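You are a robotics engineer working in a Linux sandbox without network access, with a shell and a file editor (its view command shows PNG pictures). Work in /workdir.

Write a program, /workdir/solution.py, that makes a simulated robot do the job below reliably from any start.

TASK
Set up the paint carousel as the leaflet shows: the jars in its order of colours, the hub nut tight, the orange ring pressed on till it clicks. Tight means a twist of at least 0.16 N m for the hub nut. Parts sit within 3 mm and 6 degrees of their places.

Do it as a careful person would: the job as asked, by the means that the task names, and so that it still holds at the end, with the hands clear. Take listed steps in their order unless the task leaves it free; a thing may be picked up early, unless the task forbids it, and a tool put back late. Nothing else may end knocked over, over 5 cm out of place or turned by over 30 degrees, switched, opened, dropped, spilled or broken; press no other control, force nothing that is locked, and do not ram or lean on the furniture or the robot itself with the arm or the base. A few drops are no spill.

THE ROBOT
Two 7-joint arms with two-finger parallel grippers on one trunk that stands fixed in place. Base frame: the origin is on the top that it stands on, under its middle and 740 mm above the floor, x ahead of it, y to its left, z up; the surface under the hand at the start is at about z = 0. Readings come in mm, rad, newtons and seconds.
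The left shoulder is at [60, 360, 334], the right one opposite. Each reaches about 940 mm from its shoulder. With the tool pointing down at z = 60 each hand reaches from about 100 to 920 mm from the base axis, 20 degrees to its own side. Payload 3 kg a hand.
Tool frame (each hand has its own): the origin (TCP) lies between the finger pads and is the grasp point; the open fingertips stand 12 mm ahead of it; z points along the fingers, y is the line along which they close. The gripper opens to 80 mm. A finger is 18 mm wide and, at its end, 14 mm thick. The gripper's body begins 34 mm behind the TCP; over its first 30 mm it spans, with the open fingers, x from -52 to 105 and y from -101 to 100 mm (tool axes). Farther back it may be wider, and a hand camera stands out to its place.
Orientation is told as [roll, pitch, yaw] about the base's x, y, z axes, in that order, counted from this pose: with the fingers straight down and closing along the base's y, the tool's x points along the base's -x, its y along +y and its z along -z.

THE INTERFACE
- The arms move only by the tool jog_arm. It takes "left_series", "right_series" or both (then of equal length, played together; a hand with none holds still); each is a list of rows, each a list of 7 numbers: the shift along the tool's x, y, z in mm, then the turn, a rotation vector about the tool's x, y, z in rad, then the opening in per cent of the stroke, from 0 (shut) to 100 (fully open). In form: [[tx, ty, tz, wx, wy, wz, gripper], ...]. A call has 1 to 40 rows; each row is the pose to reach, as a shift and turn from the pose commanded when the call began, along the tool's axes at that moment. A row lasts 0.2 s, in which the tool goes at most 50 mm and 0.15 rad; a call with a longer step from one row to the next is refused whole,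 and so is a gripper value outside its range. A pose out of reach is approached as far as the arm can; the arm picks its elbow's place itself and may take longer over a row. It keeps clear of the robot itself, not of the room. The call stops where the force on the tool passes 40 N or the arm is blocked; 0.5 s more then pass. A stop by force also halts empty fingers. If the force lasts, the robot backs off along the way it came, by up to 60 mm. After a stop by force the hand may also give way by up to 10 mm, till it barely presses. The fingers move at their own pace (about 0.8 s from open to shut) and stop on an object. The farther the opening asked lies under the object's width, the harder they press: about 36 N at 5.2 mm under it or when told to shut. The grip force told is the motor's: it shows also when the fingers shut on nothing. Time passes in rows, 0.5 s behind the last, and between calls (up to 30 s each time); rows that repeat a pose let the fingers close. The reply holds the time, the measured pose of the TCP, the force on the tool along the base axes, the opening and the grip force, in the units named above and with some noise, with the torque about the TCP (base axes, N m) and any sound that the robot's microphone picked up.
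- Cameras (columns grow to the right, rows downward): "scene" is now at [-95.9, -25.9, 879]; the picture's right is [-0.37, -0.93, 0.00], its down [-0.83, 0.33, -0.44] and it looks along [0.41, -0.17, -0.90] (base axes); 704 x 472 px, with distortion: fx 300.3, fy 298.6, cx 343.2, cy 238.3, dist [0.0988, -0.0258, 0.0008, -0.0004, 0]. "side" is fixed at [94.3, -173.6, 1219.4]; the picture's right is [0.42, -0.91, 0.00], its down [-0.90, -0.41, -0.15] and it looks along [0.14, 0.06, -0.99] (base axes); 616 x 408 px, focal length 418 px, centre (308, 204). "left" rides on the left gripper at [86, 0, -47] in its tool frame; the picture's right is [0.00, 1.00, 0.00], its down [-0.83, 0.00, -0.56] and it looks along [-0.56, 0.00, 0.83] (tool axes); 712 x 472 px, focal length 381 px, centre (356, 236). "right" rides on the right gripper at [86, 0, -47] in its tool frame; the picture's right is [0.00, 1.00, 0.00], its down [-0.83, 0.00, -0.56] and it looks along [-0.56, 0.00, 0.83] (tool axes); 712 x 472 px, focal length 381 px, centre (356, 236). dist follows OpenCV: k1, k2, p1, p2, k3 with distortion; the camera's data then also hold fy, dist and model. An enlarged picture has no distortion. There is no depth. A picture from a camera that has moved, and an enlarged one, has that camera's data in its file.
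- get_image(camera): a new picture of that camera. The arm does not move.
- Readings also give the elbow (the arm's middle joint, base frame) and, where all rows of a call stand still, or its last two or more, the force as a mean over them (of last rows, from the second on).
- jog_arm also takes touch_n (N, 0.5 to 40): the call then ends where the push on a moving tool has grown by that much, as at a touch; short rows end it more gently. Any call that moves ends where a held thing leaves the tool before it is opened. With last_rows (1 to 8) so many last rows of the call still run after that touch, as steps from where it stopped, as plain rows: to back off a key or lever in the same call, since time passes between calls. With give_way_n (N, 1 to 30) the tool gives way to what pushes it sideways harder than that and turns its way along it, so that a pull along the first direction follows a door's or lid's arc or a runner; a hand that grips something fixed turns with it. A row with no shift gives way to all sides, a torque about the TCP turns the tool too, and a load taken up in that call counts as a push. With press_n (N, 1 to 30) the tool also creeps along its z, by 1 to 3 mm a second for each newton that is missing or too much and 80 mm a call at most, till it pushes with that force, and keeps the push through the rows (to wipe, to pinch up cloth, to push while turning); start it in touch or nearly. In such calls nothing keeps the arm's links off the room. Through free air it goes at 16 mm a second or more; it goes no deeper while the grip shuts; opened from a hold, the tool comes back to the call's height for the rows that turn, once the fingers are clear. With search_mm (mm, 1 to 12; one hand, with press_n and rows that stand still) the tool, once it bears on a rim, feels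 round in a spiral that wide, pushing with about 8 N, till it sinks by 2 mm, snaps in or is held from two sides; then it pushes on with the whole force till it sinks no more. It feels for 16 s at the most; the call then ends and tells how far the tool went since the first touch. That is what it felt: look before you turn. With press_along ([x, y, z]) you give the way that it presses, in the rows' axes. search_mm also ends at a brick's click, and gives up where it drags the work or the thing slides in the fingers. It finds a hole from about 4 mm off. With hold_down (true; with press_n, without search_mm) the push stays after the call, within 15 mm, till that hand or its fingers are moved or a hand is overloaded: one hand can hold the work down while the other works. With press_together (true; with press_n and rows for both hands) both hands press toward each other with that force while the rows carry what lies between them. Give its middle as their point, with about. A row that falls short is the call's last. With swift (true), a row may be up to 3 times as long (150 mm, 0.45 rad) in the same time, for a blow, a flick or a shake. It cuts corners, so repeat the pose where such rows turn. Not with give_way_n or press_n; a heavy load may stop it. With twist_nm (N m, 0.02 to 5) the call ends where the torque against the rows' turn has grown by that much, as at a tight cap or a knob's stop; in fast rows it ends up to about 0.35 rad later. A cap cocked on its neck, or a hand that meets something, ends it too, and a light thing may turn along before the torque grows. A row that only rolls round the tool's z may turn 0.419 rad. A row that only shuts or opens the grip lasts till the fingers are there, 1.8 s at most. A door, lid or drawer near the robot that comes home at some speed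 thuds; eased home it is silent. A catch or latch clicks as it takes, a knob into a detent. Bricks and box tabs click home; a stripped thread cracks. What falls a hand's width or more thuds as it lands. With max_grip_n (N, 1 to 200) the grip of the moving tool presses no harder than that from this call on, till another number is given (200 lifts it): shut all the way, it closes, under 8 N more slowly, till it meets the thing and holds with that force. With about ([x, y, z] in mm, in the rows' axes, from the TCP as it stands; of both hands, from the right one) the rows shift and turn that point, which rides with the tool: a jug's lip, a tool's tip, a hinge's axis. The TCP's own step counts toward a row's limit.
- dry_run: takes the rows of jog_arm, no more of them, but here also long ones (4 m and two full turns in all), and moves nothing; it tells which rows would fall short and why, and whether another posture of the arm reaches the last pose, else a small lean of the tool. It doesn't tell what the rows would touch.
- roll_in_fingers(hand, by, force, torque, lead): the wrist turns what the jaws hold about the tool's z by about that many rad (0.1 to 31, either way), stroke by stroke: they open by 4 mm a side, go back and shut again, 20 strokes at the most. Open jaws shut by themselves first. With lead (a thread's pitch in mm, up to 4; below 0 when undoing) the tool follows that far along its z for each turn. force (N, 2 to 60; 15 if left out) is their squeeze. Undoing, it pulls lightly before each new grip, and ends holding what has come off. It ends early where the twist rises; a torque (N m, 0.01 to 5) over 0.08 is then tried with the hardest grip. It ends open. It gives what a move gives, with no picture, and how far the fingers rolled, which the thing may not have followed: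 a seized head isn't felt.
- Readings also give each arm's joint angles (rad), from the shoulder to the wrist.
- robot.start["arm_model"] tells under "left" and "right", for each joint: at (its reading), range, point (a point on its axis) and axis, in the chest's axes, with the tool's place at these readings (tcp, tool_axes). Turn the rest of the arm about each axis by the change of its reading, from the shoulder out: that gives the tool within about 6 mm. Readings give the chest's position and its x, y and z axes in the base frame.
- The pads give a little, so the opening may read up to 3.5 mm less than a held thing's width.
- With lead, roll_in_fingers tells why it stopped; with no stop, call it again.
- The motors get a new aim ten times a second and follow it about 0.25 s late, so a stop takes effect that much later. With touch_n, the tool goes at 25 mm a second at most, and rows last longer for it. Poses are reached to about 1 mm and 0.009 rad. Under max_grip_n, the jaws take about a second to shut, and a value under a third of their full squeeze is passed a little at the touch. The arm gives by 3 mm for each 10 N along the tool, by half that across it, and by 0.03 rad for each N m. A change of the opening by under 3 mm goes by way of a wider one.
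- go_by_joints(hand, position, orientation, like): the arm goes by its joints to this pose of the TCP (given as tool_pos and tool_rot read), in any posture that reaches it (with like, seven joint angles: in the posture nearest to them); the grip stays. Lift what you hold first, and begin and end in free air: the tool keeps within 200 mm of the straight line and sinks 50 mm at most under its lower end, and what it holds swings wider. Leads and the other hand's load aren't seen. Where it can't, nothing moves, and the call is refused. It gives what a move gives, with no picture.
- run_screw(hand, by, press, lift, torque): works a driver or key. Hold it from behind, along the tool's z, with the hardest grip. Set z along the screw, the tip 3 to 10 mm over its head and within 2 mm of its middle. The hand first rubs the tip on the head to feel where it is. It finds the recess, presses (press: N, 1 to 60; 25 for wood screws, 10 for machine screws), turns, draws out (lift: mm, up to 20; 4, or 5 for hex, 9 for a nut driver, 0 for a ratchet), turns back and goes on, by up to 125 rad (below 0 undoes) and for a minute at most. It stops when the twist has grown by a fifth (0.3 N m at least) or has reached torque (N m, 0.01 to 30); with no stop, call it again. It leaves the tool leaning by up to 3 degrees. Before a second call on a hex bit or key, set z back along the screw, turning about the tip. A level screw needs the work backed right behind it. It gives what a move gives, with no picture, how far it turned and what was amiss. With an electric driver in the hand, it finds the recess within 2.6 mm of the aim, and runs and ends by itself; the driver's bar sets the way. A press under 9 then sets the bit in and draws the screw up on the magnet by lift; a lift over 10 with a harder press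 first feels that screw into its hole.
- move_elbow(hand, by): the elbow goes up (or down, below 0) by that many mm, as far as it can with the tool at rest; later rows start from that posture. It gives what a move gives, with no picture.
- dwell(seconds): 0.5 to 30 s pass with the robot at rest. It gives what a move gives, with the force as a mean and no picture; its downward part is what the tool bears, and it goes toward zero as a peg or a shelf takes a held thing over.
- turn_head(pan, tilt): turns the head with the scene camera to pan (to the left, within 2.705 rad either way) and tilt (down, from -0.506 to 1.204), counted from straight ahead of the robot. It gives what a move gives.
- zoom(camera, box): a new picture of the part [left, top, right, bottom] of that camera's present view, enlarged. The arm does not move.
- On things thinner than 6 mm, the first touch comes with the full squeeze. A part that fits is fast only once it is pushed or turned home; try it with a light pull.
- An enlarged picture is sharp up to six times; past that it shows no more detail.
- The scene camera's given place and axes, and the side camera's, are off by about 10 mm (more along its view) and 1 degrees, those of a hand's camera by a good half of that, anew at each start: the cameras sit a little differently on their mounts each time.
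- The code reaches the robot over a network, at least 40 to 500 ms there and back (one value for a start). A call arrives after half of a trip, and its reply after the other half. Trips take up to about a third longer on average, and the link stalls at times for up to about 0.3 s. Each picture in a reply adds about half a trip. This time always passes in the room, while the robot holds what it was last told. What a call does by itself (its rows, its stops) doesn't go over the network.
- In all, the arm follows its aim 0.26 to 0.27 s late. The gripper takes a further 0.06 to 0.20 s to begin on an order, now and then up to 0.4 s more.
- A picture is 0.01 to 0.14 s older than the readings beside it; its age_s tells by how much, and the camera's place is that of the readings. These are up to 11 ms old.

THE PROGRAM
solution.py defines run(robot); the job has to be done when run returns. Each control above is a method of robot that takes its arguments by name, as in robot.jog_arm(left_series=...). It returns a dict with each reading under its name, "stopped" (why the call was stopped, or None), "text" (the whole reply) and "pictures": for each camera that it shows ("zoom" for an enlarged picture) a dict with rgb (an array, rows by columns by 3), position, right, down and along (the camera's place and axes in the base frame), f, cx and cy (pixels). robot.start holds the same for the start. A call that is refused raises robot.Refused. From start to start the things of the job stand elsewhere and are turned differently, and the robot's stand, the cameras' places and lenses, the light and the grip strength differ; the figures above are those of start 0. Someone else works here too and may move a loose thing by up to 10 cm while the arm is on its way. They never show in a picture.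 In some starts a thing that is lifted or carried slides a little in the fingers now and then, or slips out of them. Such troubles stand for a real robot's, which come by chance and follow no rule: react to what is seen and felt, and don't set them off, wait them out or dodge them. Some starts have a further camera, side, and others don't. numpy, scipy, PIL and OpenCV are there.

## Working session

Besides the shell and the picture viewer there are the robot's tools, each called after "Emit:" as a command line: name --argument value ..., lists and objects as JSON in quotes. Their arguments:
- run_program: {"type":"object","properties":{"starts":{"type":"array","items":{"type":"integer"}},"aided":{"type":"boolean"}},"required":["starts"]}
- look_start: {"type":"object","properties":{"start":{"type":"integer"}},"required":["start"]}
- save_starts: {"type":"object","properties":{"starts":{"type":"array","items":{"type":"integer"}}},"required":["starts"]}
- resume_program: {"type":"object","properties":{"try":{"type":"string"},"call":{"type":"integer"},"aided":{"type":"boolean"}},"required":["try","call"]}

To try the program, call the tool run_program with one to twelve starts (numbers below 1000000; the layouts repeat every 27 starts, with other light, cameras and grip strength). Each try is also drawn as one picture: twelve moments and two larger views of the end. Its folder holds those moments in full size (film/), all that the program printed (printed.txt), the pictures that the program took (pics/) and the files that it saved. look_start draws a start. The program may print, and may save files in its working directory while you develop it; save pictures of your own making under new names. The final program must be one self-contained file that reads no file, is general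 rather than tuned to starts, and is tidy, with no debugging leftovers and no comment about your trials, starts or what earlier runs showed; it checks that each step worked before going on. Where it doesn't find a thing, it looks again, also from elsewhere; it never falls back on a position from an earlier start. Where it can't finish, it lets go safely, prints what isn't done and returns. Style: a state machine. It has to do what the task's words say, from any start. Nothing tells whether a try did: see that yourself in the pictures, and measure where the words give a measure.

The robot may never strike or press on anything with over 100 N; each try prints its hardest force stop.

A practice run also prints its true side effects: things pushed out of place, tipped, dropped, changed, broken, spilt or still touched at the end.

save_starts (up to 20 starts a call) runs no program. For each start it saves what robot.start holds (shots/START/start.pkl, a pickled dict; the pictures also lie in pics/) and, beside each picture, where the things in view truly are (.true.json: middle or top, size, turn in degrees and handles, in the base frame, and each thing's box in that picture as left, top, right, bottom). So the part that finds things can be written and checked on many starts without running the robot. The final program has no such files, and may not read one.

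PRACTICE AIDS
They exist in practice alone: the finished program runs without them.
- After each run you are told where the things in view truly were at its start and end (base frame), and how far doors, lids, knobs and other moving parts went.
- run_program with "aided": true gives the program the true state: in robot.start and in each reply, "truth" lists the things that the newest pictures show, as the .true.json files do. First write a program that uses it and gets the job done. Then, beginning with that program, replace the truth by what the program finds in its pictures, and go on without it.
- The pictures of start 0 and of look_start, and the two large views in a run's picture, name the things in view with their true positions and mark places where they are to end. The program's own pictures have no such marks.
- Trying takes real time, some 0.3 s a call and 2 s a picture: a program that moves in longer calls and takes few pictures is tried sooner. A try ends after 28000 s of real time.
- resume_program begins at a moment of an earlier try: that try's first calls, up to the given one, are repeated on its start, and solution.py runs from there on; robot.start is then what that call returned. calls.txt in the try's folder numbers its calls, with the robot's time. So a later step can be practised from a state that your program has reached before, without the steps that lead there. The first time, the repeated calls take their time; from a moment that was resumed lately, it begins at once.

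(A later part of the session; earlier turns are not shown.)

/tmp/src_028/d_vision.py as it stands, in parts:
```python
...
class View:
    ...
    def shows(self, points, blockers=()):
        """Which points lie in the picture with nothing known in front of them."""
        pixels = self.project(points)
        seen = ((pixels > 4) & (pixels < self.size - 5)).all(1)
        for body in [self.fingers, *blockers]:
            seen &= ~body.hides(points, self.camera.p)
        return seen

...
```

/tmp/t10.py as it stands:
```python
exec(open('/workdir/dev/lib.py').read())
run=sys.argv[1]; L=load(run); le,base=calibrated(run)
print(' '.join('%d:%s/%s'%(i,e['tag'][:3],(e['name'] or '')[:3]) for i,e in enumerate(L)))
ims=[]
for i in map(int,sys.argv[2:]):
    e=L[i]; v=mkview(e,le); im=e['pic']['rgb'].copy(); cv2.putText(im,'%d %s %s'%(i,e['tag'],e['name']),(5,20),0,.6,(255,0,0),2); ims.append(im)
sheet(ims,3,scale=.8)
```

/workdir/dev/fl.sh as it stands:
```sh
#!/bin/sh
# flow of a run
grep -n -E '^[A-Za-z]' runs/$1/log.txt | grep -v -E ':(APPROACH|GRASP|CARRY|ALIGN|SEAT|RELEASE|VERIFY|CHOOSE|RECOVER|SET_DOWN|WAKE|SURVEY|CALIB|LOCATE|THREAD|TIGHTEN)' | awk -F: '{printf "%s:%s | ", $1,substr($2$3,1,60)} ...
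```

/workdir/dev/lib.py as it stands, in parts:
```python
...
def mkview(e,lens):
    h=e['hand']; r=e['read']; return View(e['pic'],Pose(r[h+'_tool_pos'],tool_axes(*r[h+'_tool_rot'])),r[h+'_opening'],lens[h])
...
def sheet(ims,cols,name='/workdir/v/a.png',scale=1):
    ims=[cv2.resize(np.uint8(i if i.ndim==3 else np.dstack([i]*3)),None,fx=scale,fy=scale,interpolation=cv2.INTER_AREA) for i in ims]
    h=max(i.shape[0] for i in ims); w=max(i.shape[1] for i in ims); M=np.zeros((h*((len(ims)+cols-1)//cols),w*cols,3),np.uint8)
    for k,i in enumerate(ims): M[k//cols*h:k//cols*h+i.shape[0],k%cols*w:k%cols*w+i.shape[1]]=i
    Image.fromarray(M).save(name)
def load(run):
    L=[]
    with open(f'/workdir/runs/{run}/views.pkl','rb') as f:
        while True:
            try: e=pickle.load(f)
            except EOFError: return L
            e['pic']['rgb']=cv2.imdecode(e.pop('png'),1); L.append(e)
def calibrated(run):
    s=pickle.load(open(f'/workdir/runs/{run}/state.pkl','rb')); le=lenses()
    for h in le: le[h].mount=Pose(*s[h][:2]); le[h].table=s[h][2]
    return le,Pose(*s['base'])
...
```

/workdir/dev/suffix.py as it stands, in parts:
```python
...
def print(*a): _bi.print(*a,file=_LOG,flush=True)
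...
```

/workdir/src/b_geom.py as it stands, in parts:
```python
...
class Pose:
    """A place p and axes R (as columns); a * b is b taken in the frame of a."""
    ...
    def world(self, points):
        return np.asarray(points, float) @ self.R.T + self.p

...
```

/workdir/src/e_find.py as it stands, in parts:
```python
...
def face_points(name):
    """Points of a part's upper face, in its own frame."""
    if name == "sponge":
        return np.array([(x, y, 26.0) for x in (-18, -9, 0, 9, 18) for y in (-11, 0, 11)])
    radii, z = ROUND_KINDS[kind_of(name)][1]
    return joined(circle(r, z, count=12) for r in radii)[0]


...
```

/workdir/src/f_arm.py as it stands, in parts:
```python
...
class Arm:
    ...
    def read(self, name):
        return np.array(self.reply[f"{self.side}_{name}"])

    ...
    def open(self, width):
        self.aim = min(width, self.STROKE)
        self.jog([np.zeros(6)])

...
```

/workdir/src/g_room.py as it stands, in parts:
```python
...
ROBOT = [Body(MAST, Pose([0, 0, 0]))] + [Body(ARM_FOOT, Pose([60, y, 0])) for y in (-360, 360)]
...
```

```bash
cd /workdir && sed -n 1,135p runs/031_start65/log.txt | cut -c1-200 | grep -v -E '^\s+[0-9]+ [0-9.]+ (jog|go_)' | sed -n 1,100p; python3 /tmp/t10.py 031_start65 0 1 10 11 14 15
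```

```text
WAKE None real 0
SURVEY None real 3
    pic 0 left
    pic 1 left
    pic 2 right
    pic 3 right
CALIBRATE None real 29
    pic 4 right
    pic 5 right
    pic 6 right
   right 5 [370.03 190.08   0.  ] -2.7525770790429426e-05 (0.7577092511013216, 1816) [ 0.26 -2.55  0.18] [-10.36   0.98   3.06]
    pic 7 left
    pic 8 left
    pic 9 left
   left 5 [369.6  189.95   0.  ] 5.08642942617632e-05 (0.6980151228733459, 2116) [ 1.15 -4.71  7.63] [-4.59 11.1   1.36]
LOCATE None real 52
   parts {'bearing': [198.0, -20.0], 'nut': [489.0, 159.0], 'red': [284.0, 318.0], 'orange': [594.0, 356.0], 'yellow': [206.0, 134.0], 'green': [460.0, 384.0], 'blue': [489.0, 241.0], 'purple': [416.0
CHOOSE None real 82
SEARCH teal real 82
    dry 1 fall short: row 1 (row 1: joint 2, 7 at its end (1 is at the shoulder); short by 213.0 mm and 1.222 rad; another posture of the arm reaches the last pose)
    pic 10 left ('TRUE', [94.0, 490.0, 21.0], 156.0, 0, 'in tool', [53.8, 115.0, 413.8])
   parts {'green': [459.0, 384.0], 'purple': [416.0, 662.0], 'brown': [388.0, 355.0], 'black': [252.0, 530.0], 'white': [578.0, 661.0], 'sponge': [279.0, 450.0], 'scrubber': [343.0, 533.0], 'ring': [5
   spot [ 85.   489.93  12.  ]
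   examine [(3.14, 0.0, -0.27, 0.35), (0.0, 0.0, 0.0, 0.35), (1.57, 0.0, -1.29, 0.56), (1.57, 0.0, -2.84, 0.23), (1.57, 0.0, -2.69, 0.43), (2.58, -0.0, -2.71, 0.52), (0.51, 0.0, 0.5, 0.53), (0.07, -0.
   best [ 92.12 485.34  17.55] [ 0.28 -0.96  0.  ] q 0.56 share 0.56
    dry 1 fall short: row 1 (row 1: the arm would meet the robot's body; short by 591.0 mm and 0.698 rad; no clear posture reaches the last pose from here)
    dry 1 fall short: row 1 (row 1: the arm would meet the robot's body; short by 561.0 mm and 0.436 rad; no clear posture reaches the last pose from here)
    dry 1 fall short: row 1 (row 1: the arm would meet the robot's body; short by 545.0 mm and 0.0 rad; no clear posture reaches the last pose from here)
   spot [106.   888.93  12.  ]
   examine [(1.57, 0.0, -2.15, 0.25), (1.57, 0.0, -0.82, 0.22), (1.57, 0.0, 0.75, 0.17), (1.57, 0.0, -2.4, 0.17), (3.14, 0.0, 0.02, 0.18)]
   best [ 93.55 872.88  17.55] [-0.55 -0.84  0.  ] q 0.25 share 0.37
   spot [196.   888.93  12.  ]
   examine [(1.57, 0.0, 1.36, 0.1), (0.0, 0.0, 0.0, 0.06), (1.57, 0.0, 2.96, 0.15), (3.14, 0.0, -0.0, 0.1), (1.57, 0.0, -1.56, 0.19)]
   best [213.35 869.33  17.55] [ 0.01 -1.    0.  ] q 0.19 share 0.31
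   spot [289.   849.93  12.  ]
   examine [(1.57, 0.0, -0.43, 0.41), (1.57, 0.0, -0.01, 0.53), (1.57, 0.0, 3.08, 0.27), (1.57, 0.0, 2.92, 0.34), (3.14, 0.0, -0.0, 0.25)]
   best [302.27 839.56  17.55] [ 1.   -0.01  0.  ] q 0.53 share 0.00
    pic 11 left
   parts {'bearing': [198.0, -20.0], 'nut': [488.0, 159.0], 'red': [283.0, 318.0], 'orange': [595.0, 355.0], 'yellow': [206.0, 134.0], 'blue': [488.0, 240.0], 'pink': [528.0, 309.0], 'brown': [388.0, 
   spot [694.81  -1.72  12.  ]
   examine [(0.0, 0.0, 0.0, 0.0), (1.57, 0.0, 0.0, 0.0), (1.57, 0.0, 0.26, 0.0), (1.57, 0.0, 0.52, 0.0), (1.57, 0.0, 0.79, 0.0), (0.0, 0.0, 0.0, -0.1), (0.52, 0.0, 0.0, -0.1), (0.52, 0.0, 0.26, -0.1),
   best [676.81 -19.72  21.  ] [0. 0. 1.] q 0.00 share 0.00
   spot [292.81 -31.72  12.  ]
   examine [(1.57, 0.0, -2.86, 0.0), (1.57, 0.0, -2.99, 0.0), (1.57, 0.0, 0.11, 0.0), (0.0, 0.0, 0.0, 0.19), (3.14, 0.0, 0.0, 0.0), (2.18, -0.1, 1.35, -0.08), (1.89, -0.0, 0.78, 0.06), (1.94, -0.0, 1.
   best [301.35 -30.35  -7.36] [ 0.5   0.79 -0.36] q 0.30 share 0.00
   spot [760.81   4.28  12.  ]
   examine [(0.0, 0.0, 0.0, 0.0), (1.57, 0.0, 0.0, 0.0), (1.57, 0.0, 0.26, 0.0), (1.57, 0.0, 0.52, 0.0), (1.57, 0.0, 0.79, 0.0), (0.0, 0.0, 0.0, -0.1), (0.52, 0.0, 0.0, -0.1), (0.52, 0.0, 0.26, -0.1),
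   best [742.81 -13.72  21.  ] [0. 0. 1.] q 0.00 share 0.08
   spot [229.81 -34.72  12.  ]
   examine [(1.57, 0.0, -0.07, 0.15), (1.57, 0.0, -2.56, 0.28), (1.57, 0.0, 1.59, 0.3), (0.0, 0.0, 0.0, 0.21), (1.57, 0.0, -0.09, 0.22), (0.83, 0.1, 1.68, 0.26), (0.92, 0.1, 1.42, 0.17), (1.09, -0.0, 
   best [211.28 -27.83  17.55] [-0.02  1.    0.  ] q 0.30 share 0.01
    pic 12 right
   parts {'bearing': [198.0, -19.0], 'cup': [476.0, 10.0]}
   spot [681.51 -19.22  12.  ]
   examine [(0.0, 0.0, 0.0, 0.0), (1.57, 0.0, 0.0, 0.0), (1.57, 0.0, 0.26, 0.0), (1.57, 0.0, 0.52, 0.0), (1.57, 0.0, 0.79, 0.0), (0.0, 0.0, 0.0, -0.1), (0.52, 0.0, 0.0, -0.1), (0.52, 0.0, 0.26, -0.1),
   best [663.51 -37.22  21.  ] [0. 0. 1.] q 0.00 share 0.00
   spot [246.51  13.78  12.  ]
   examine [(1.57, 0.0, 0.34, 0.13), (1.57, 0.0, 0.13, 0.33), (1.57, 0.0, 0.52, 0.0), (1.57, 0.0, 0.99, 0.18), (1.57, 0.0, -2.04, 0.2), (2.16, 0.1, -1.32, 0.46), (1.04, -0.0, 1.58, -0.1), (1.57, -0.0,
   best [259.52  28.5   20.38] [ 0.2  -0.8  -0.56] q 0.46 share 0.01
   spot [747.51 -22.22  12.  ]
   examine [(0.0, 0.0, 0.0, 0.0), (1.57, 0.0, 0.0, 0.0), (1.57, 0.0, 0.26, 0.0), (1.57, 0.0, 0.52, 0.0), (1.57, 0.0, 0.79, 0.0), (0.0, 0.0, 0.0, -0.1), (0.52, 0.0, 0.0, -0.1), (0.52, 0.0, 0.26, -0.1),
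   best [729.51 -40.22  21.  ] [0. 0. 1.] q 0.00 share 0.03
   spot [309.51   7.78  12.  ]
   examine [(3.14, 0.0, -0.08, 0.41), (1.57, 0.0, -0.96, 0.62), (1.57, 0.0, 2.18, 0.75), (1.57, 0.0, 1.88, 0.37), (1.57, 0.0, -1.11, 0.4), (0.52, 0.0, -0.52, -0.1), (1.52, -0.0, 2.12, 0.26), (0.55, 0.
   best [315.19  21.19   1.2 ] [-0.39 -0.67 -0.63] q 0.80 share 0.04
    pic 13 right
   parts {}
   spot [ 280. -828.   12.]
   examine [(1.57, 0.0, -1.3, 0.21), (1.57, 0.0, -1.5, 0.14), (0.0, 0.0, 0.0, 0.32), (3.14, 0.0, 0.0, 0.14), (1.57, 0.0, 1.57, 0.24)]
   best [ 289.51 -839.13   21.  ] [0. 0. 1.] q 0.32 share 0.00
   spot [ 565. -606.   12.]
   examine [(1.57, 0.0, -2.38, 0.27), (1.57, 0.0, 0.56, 0.69), (0.0, 0.0, 0.0, 0.0), (1.57, 0.0, -0.43, 0.29), (1.57, 0.0, -2.64, 0.23)]
   best [ 586.1  -613.95   17.55] [0.85 0.53 0.  ] q 0.69 share 0.00
   spot [ 610. -570.   12.]
   examine [(1.57, 0.0, -2.57, 0.06), (1.57, 0.0, -2.36, 0.0), (1.57, 0.0, -2.06, 0.17), (1.57, 0.0, 1.1, 0.26), (1.57, 0.0, -1.32, 0.17)]
   best [ 618.03 -588.89   17.55] [0.45 0.89 0.  ] q 0.26 share 0.00
   spot [ 238. -855.   24.]
   examine [(1.57, 0.0, -1.53, 0.4), (1.57, 0.0, 0.54, 0.57), (1.57, 0.0, -1.33, 0.4), (1.57, 0.0, 1.37, 0.3), (1.57, 0.0, 1.1, 0.32)]
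   best [ 250.56 -870.55   17.55] [0.86 0.51 0.  ] q 0.57 share 0.00
    pic 14 left
    pic 15 left ('TRUE', [94.0, 490.0, 21.0], 156.0, 0, 'in tool', [-83.9, 320.8, 391.4])
    pic 16 right ('TRUE', [94.0, 490.0, 21.0], 156.0, 0, 'in tool', [-82.9, 660.8, 391.0])
    pic 17 right ('TRUE', [94.0, 490.0, 21.0], 156.0, 0, 'in tool', [217.7, 739.6, 489.2])
   parts {'bearing': [199.0, -20.0], 'nut': [488.0, 159.0], 'red': [284.0, 318.0], 'orange': [594.0, 356.0], 'yellow': [206.0, 134.0], 'green': [460.0, 384.0], 'blue': [489.0, 241.0], 'purple': [416.0
   spot [700.   -54.89  72.  ]
   examine [(0.0, 0.0, 0.0, 0.0), (1.57, 0.0, 0.0, 0.0), (1.57, 0.0, 0.26, 0.0), (1.57, 0.0, 0.52, 0.0), (1.57, 0.0, 0.79, 0.0), (0.0, 0.0, 0.0, -0.1), (0.52, 0.0, 0.0, -0.1), (0.52, 0.0, 0.26, -0.1),
   best [682.   -72.89  21.  ] [0. 0. 1.] q 0.00 share 0.04
   spot [697.   173.11 108.  ]
   examine [(0.0, 0.0, 0.0, 0.0), (1.57, 0.0, 0.0, 0.0), (1.57, 0.0, 0.26, 0.0), (1.57, 0.0, 0.52, 0.0), (1.57, 0.0, 0.79, 0.0), (0.52, 0.0, 2.88, -0.1), (1.05, 0.0, -2.88, -0.1), (0.52, 0.0, 2.62, -0
   best [679.   155.11  21.  ] [0. 0. 1.] q 0.00 share 0.02
   spot [757.   863.11  24.  ]
   examine [(1.57, 0.0, 0.78, 0.13), (1.57, 0.0, 0.62, 0.2), (0.0, 0.0, 0.0, 0.23), (1.57, 0.0, -3.13, 0.31), (1.57, 0.0, -0.83, 0.16)]
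   best [742.15 879.24  17.55] [-1.   -0.01  0.  ] q 0.31 share 0.62
    pic 18 left
    pic 19 left
   examine [(1.57, 0.0, 2.13, 0.03), (1.57, 0.0, -0.88, 0.03), (1.57, 0.0, -1.32, 0.11), (3.14, 0.0, 0.0, 0.09), (1.57, 0.0, -3.13, 0.11)]
   best [725.83 873.62  17.55] [-1.   -0.01  0.  ] q 0.11 share 0.16
   spot [724.    56.11  48.  ]
   examine [(0.0, 0.0, 0.0, 0.0), (1.57, 0.0, 0.0, 0.0), (1.57, 0.0, 0.26, 0.0), (1.57, 0.0, 0.52, 0.0), (1.57, 0.0, 0.79, 0.0), (0.0, 0.0, 0.0, -0.1), (0.52, 0.0, 0.0, -0.1), (0.52, 0.0, 0.26, -0.1),
   best [706.    38.11  21.  ] [0. 0. 1.] q 0.00 share 0.04
0:sur/ 1:sur/ 2:sur/ 3:sur/ 4:cal/ 5:cal/ 6:cal/ 7:cal/ 8:cal/ 9:cal/ 10:sea/tea 11:sea/tea 12:sea/tea 13:sea/tea 14:sea/tea 15:sea/tea 16:sea/tea 17:sea/tea 18:sea/tea 19:sea/tea
```

View /workdir/v/a.png

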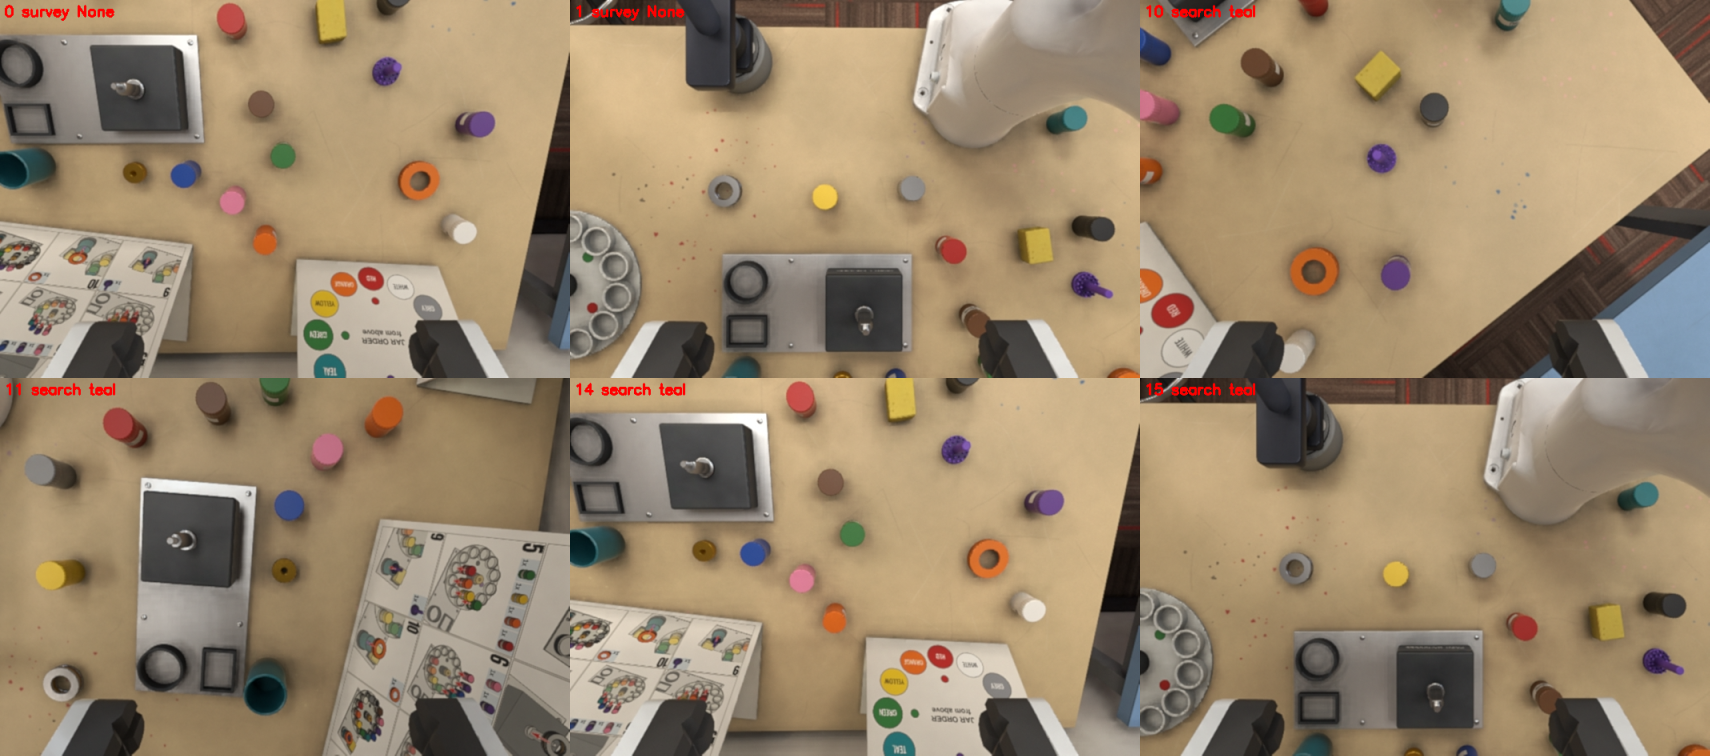

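```bash
cd /workdir && cat > /tmp/t30.py <<'E'
exec(open('/workdir/dev/lib.py').read())
run='031_start65'; L=load(run); le,base=calibrated(run); v=mkview(L[1],le)
P=Pose([94,490,0]).world(face_points('teal'))
print('seen without robot',v.shows(P).mean(),'with',v.shows(P,ROBOT).mean())
E
python3 /tmp/t30.py; for s in 54 56 58; do dev/fl.sh 031_start$s 700; grep -n -E "best|DROP" runs/031_start$s/log.txt | cut -c1-130 | tail -8; done; for s in 54 56 58; do python3 /tmp/t10.py 031_start$s 0| cut -c1-900; done
```

```text
seen without robot 1.0 with 0.1111111111111111
34:P bearing | 50:DROP bearing 9 14 [ 263.24 -160.3   185.  ] [  0.   0. 185.] | 53:bearing dropped on purpose | 56:SEARCH bearing | 84:P bearing | 93:MAKE_ROOM bearing | 94:P white | 126:P bearing | 135:MAKE_ROOM bearing | 136:P purple | 168:P bearing | 177:MAKE_ROOM bearing | 178:P brown | 210:P bearing | 219:MAKE_ROOM bearing | 220:P scrubber | 252:P bearing | 261:MAKE_ROOM bearing | 262:P blue | 294:P bearing | 303:MAKE_ROOM bearing | 304:P blue | 336:P bearing | 345:MAKE_ROOM bearing | 346:P orange | 378:P bearing | 387:MAKE_ROOM bearing | 388:P orange | 420:P bearing | 429:MAKE_ROOM bearing | 430:P orange | 462:P bearing | 471:MAKE_ROOM bearing | 472:P orange | 504:P bearing | 513:MAKE

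50:DROP bearing 9 14 [ 263.24 -160.3   185.  ] [  0.   0. 185.]
69:   best [ 270.69 -115.79   -0.23] [-1.    0.    0.01] q 0.55 share 1.00
82:   best [ 267.89 -108.17   -3.79] [ 0.09 -0.09  0.99] q 0.33 share 1.00
34:P bearing | 49:DROP bearing 10 14 [341.12 -15.12 185.  ] [  0.   -0.  157.5 | 52:bearing dropped on purpose | 55:SEARCH bearing | 79:P bearing | 112:P sponge | 144:P scrubber | 176:P turntable | 219:DROP turntable 8 26 [ 455.47 -382.22  185.  ] [  90.02 -322. | 222:turntable dropped on purpose | 225:SEARCH turntable | 234:P turntable | 266:P nut | 282:DROP nut 8 13 [393.55  72.6  185.  ] [  7.77  27.6  185.  ] | 285:nut dropped on purpose | 288:SEARCH nut | 314:P nut | 323:MAKE_ROOM nut | 324:P ring | 355:P nut | 364:MAKE_ROOM nut | 365:P brown | 397:P nut | 428:SEARCH nut | 452:P nut | 536:P red | 556:DROP red 9 15 [300.62 108.2  185.  ] [-78.83  59.52 185.  ] | 559:red dropped on purpos

719:DROP green 7 16 [247.26  46.09 185.  ] [-76.94  21.91 185.  ]
735:   best [295.15  37.95  84.39] [-0.13 -0.49 -0.86] q 0.28 share 0.78
738:   best [384.76 -76.62  52.18] [ 0.4   0.74 -0.54] q 0.42 share 0.30
749:   best [374.03 -92.63  51.9 ] [-0.11 -0.23  0.97] q 0.37 share 0.12
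752:   best [ 99.94 121.12  17.55] [ 0.03 -1.    0.  ] q 0.04 share 0.00
755:   best [ 357.53 -194.47   17.55] [-0.88  0.47  0.  ] q 0.41 share 0.12
771:   best [311.5   52.19  17.55] [1.   0.03 0.  ] q 0.35 share 0.50
783:   best [319.57  48.07   3.58] [ 0.86 -0.03  0.51] q 0.61 share 0.20
35:P bearing | 50:DROP bearing 8 17 [270.  -40.7 185. ] [-63.7  -92.79 185.  ] | 53:bearing dropped on purpose | 56:SEARCH bearing | 81:P bearing | 90:MAKE_ROOM bearing | 91:P brown | 124:P bearing | 133:MAKE_ROOM bearing | 134:P orange | 169:P bearing | 178:MAKE_ROOM bearing | 179:P nut | 211:P bearing | 220:MAKE_ROOM bearing | 221:P purple | 239:purple the right arm was stopped | 242:SEARCH purple | 270:P bearing | 279:MAKE_ROOM bearing | 280:P purple | 311:P bearing | 320:MAKE_ROOM bearing | 321:P red | 330:red it is no longer where it was | 333:SEARCH red | 355:P bearing | 364:MAKE_ROOM bearing | 365:P red | 397:P bearing | 406:MAKE_ROOM bearing | 407:P brown | 440:P bearing | 449:MAKE_R

50:DROP bearing 8 17 [270.  -40.7 185. ] [-63.7  -92.79 185.  ]
66:   best [319.44 143.32 -11.76] [-0.03 -0.18  0.98] q 0.78 share 1.00
79:   best [339.63 138.98  -0.02] [-0.21  0.27  0.94] q 0.61 share 0.97
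268:   best [298.54 280.27  21.  ] [0. 0. 1.] q 0.63 share 0.95
353:   best [502.78  72.61  21.  ] [0. 0. 1.] q 0.64 share 0.95
0:sur/ 1:sur/ 2:sur/ 3:sur/ 4:cal/ 5:cal/ 6:cal/ 7:cal/ 8:cal/ 9:cal/ 10:app/bea 11:gra/bea 12:sea/bea 13:sea/bea 14:sea/bea 15:sea/bea 16:sea/bea 17:sea/bea 18:sea/bea 19:sea/bea 20:app/whi 21:gra/whi 22:ali/whi 23:ver/whi 24:app/pur 25:gra/pur 26:ali/pur 27:ver/pur 28:app/bro 29:gra/bro 30:ali/bro 31:ver/bro 32:app/scr 33:gra/scr 34:ali/scr 35:ver/scr 36:app/blu 37:gra/blu 38:ali/blu 39:ver/blu 40:app/blu 41:gra/blu 42:ali/blu 43:ver/blu 44:app/ora 45:gra/ora 46:ali/ora 47:ver/ora 48:app/ora 49:gra/ora 50:ali/ora 51:ver/ora 52:app/ora 53:gra/ora 54:ali/ora 55:ver/ora 56:app/ora 57:gra/ora 58:ali/ora 59:ver/ora 60:app/ora 61:gra/ora 62:ali/ora 63:ver/ora 64:app/ora 65:gra/ora 66:ali/ora 67:ver/ora 68:app/ora 69:gra/ora 70:ali/ora 71:ver/ora 72:app/ora 73:gra/ora 74:ali/ora 75:ver/ora
0:sur/ 1:sur/ 2:sur/ 3:sur/ 4:cal/ 5:cal/ 6:cal/ 7:cal/ 8:cal/ 9:cal/ 10:app/bea 11:gra/bea 12:sea/bea 13:sea/bea 14:sea/bea 15:sea/bea 16:sea/bea 17:sea/bea 18:sea/bea 19:sea/bea 20:app/bea 21:gra/bea 22:ali/bea 23:ver/bea 24:app/spo 25:gra/spo 26:ali/spo 27:ver/spo 28:app/scr 29:gra/scr 30:ali/scr 31:ver/scr 32:app/tur 33:gra/tur 34:sea/tur 35:sea/tur 36:app/tur 37:gra/tur 38:ali/tur 39:ver/tur 40:app/nut 41:gra/nut 42:sea/nut 43:sea/nut 44:sea/nut 45:sea/nut 46:sea/nut 47:sea/nut 48:sea/nut 49:sea/nut 50:app/rin 51:gra/rin 52:ali/rin 53:ver/rin 54:app/bro 55:gra/bro 56:ali/bro 57:ver/bro 58:app/nut 59:gra/nut 60:ali/nut 61:sea/nut 62:sea/nut 63:sea/nut 64:sea/nut 65:sea/nut 66:sea/nut 67:sea/nut 68:sea/nut 69:app/nut 70:gra/nut 71:ali/nut 72:ver/nut 73:app/red 74:gra/red 75:sea/red 76:sea/red 77:sea/red 78:sea/red 79:sea/red 80:sea/red 81:sea/red 82:sea/red 83:app/red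 84:gra/red 85:al
0:sur/ 1:sur/ 2:sur/ 3:sur/ 4:cal/ 5:cal/ 6:cal/ 7:cal/ 8:cal/ 9:cal/ 10:app/bea 11:gra/bea 12:sea/bea 13:sea/bea 14:sea/bea 15:sea/bea 16:sea/bea 17:sea/bea 18:sea/bea 19:sea/bea 20:app/bro 21:gra/bro 22:ali/bro 23:ver/bro 24:app/ora 25:gra/ora 26:ali/ora 27:ver/ora 28:app/nut 29:gra/nut 30:ali/nut 31:ver/nut 32:app/pur 33:gra/pur 34:sea/pur 35:sea/pur 36:sea/pur 37:sea/pur 38:sea/pur 39:sea/pur 40:sea/pur 41:sea/pur 42:app/pur 43:gra/pur 44:ali/pur 45:ver/pur 46:app/red 47:sea/red 48:sea/red 49:sea/red 50:sea/red 51:sea/red 52:sea/red 53:sea/red 54:sea/red 55:app/red 56:gra/red 57:ali/red 58:ver/red 59:app/bro 60:gra/bro 61:ali/bro 62:ver/bro
```

```bash
cd /workdir && sed -n 56,84p runs/031_start54/log.txt | grep -E "pic|spot|best" | cut -c1-130;  sed -n 56,81p runs/031_start58/log.txt | grep -E "pic|spot|best" | cut -c1-130; sed -n 720,790p runs/031_start56/log.txt | grep -E "pic|spot|best" | cut -c1-130; cat > /tmp/t31.py <<'E'
exec(open('/workdir/dev/lib.py').read())
ims=[];C={}
for a in sys.argv[2:]:
    run,i=a.split(':'); L=C.setdefault(run,None) or load(run); C[run]=L; e=L[int(i)]; im=e['pic']['rgb'].copy(); cv2.putText(im,'%s %s %s'%(a,e['tag'],e['name']),(5,20),0,.6,(255,0,0),2); ims.append(im)
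sheet(ims,3,scale=float(sys.argv[1]))
E
```

```text
    pic 12 left ('TRUE', [191.0, -228.0, 24.0], -133.0, 90, 'in tool', [-86.9, -82.9, 211.2])
    pic 13 left ('TRUE', [191.0, -228.0, 24.0], -133.0, 90, 'in tool', [-61.3, 74.8, 220.9])
   spot [ 262.   -103.54   12.  ]
   best [ 270.69 -115.79   -0.23] [-1.    0.    0.01] q 0.55 share 1.00
    pic 14 left ('TRUE', [191.0, -228.0, 24.0], -133.0, 90, 'in tool', [-194.4, -13.4, 139.9])
    pic 15 left ('TRUE', [191.0, -228.0, 24.0], -133.0, 90, 'in tool', [-194.4, -13.4, 139.9])
    pic 16 left ('TRUE', [191.0, -228.0, 24.0], -133.0, 90, 'in tool', [-71.3, 136.7, 139.8])
    pic 17 left ('TRUE', [191.0, -228.0, 24.0], -133.0, 90, 'in tool', [-71.3, 136.7, 139.8])
    pic 18 left ('TRUE', [191.0, -228.0, 24.0], -133.0, 90, 'in tool', [-43.5, -137.1, 139.7])
    pic 19 left ('TRUE', [191.0, -228.0, 24.0], -133.0, 90, 'in tool', [-43.5, -137.1, 139.7])
   best [ 267.89 -108.17   -3.79] [ 0.09 -0.09  0.99] q 0.33 share 1.00
    pic 12 left ('TRUE', [300.0, -14.0, 11.0], 17.0, 0, 'in tool', [-121.3, 3.8, 212.7])
    pic 13 left ('TRUE', [300.0, -14.0, 11.0], 17.0, 0, 'in tool', [-94.9, 24.4, 222.6])
   spot [312.08 144.09  12.  ]
   best [319.44 143.32 -11.76] [-0.03 -0.18  0.98] q 0.78 share 1.00
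    pic 14 left ('TRUE', [300.0, -14.0, 11.0], 17.0, 0, 'in tool', [-153.7, 125.9, 141.0])
    pic 15 left ('TRUE', [300.0, -14.0, 11.0], 17.0, 0, 'in tool', [-153.7, 125.9, 141.0])
    pic 16 left ('TRUE', [300.0, -14.0, 11.0], 17.0, 0, 'in tool', [38.7, -126.8, 140.9])
    pic 17 left ('TRUE', [300.0, -14.0, 11.0], 17.0, 0, 'in tool', [38.7, -126.8, 140.9])
    pic 18 left ('TRUE', [300.0, -14.0, 11.0], 17.0, 0, 'in tool', [68.7, 95.5, 141.3])
    pic 19 left ('TRUE', [300.0, -14.0, 11.0], 17.0, 0, 'in tool', [68.7, 95.5, 141.3])
   best [339.63 138.98  -0.02] [-0.21  0.27  0.94] q 0.61 share 0.97
    pic 97 right ('TRUE', [296.0, 39.0, 86.0], -95.0, 66, 'in tool', [-126.8, -24.7, 146.5])
    pic 98 right ('TRUE', [296.0, 39.0, 86.0], -95.0, 66, 'in tool', [-100.2, 53.1, 156.9])
   spot [304.    44.42  96.  ]
   best [295.15  37.95  84.39] [-0.13 -0.49 -0.86] q 0.28 share 0.78
   spot [379.   -63.58  48.  ]
   best [384.76 -76.62  52.18] [ 0.4   0.74 -0.54] q 0.42 share 0.30
    pic 99 right ('TRUE', [296.0, 39.0, 86.0], -95.0, 66, 'in tool', [-173.0, 88.7, 130.4])
    pic 100 right ('TRUE', [296.0, 39.0, 86.0], -95.0, 66, 'in tool', [-173.0, 88.7, 130.4])
    pic 101 right ('TRUE', [296.0, 39.0, 86.0], -95.0, 66, 'in tool', [31.7, 116.0, 129.7])
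    pic 102 right ('TRUE', [296.0, 39.0, 86.0], -95.0, 66, 'in tool', [31.7, 116.0, 129.7])
    pic 103 right ('TRUE', [296.0, 39.0, 86.0], -95.0, 66, 'in tool', [-145.9, -115.5, 129.7])
    pic 104 right ('TRUE', [296.0, 39.0, 86.0], -95.0, 66, 'in tool', [-145.9, -115.5, 129.7])
   best [374.03 -92.63  51.9 ] [-0.11 -0.23  0.97] q 0.37 share 0.12
   spot [ 82.   113.42  36.  ]
   best [ 99.94 121.12  17.55] [ 0.03 -1.    0.  ] q 0.04 share 0.00
   spot [ 376.   -192.58   72.  ]
   best [ 357.53 -194.47   17.55] [-0.88  0.47  0.  ] q 0.41 share 0.12
    pic 105 left ('TRUE', [296.0, 39.0, 86.0], -95.0, 66, 'in tool', [48.6, -341.7, 358.0])
    pic 106 left ('TRUE', [296.0, 39.0, 86.0], -95.0, 66, 'in tool', [-215.1, -131.3, 224.2])
    pic 107 right ('TRUE', [296.0, 39.0, 86.0], -95.0, 66, 'in tool', [-215.2, 209.6, 223.8])
    pic 108 right ('TRUE', [296.0, 39.0, 86.0], -95.0, 66, 'in tool', [48.4, 287.6, 360.2])
   spot [301.    48.95  96.  ]
   best [311.5   52.19  17.55] [1.   0.03 0.  ] q 0.35 share 0.50
    pic 109 right ('TRUE', [296.0, 39.0, 86.0], -95.0, 66, 'in tool', [-44.7, 15.4, 94.9])
    pic 110 right ('TRUE', [296.0, 39.0, 86.0], -95.0, 66, 'in tool', [-44.7, 15.4, 94.9])
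    pic 111 right ('TRUE', [296.0, 39.0, 86.0], -95.0, 66, 'in tool', [-72.6, 12.9, 95.7])
    pic 112 right ('TRUE', [296.0, 39.0, 86.0], -95.0, 66, 'in tool', [-72.6, 12.9, 95.7])
    pic 113 right ('TRUE', [296.0, 39.0, 86.0], -95.0, 66, 'in tool', [-41.5, -13.1, 95.5])
    pic 114 right ('TRUE', [296.0, 39.0, 86.0], -95.0, 66, 'in tool', [-41.5, -13.1, 95.5])
   best [319.57  48.07   3.58] [ 0.86 -0.03  0.51] q 0.61 share 0.20
```

```bash
cd /workdir && python3 /tmp/t31.py .7 031_start54:12 031_start54:13 031_start58:12 031_start58:13 031_start56:97 031_start56:98 031_start56:110 031_start56:112 031_start56:114
```

```text
(no output)
```

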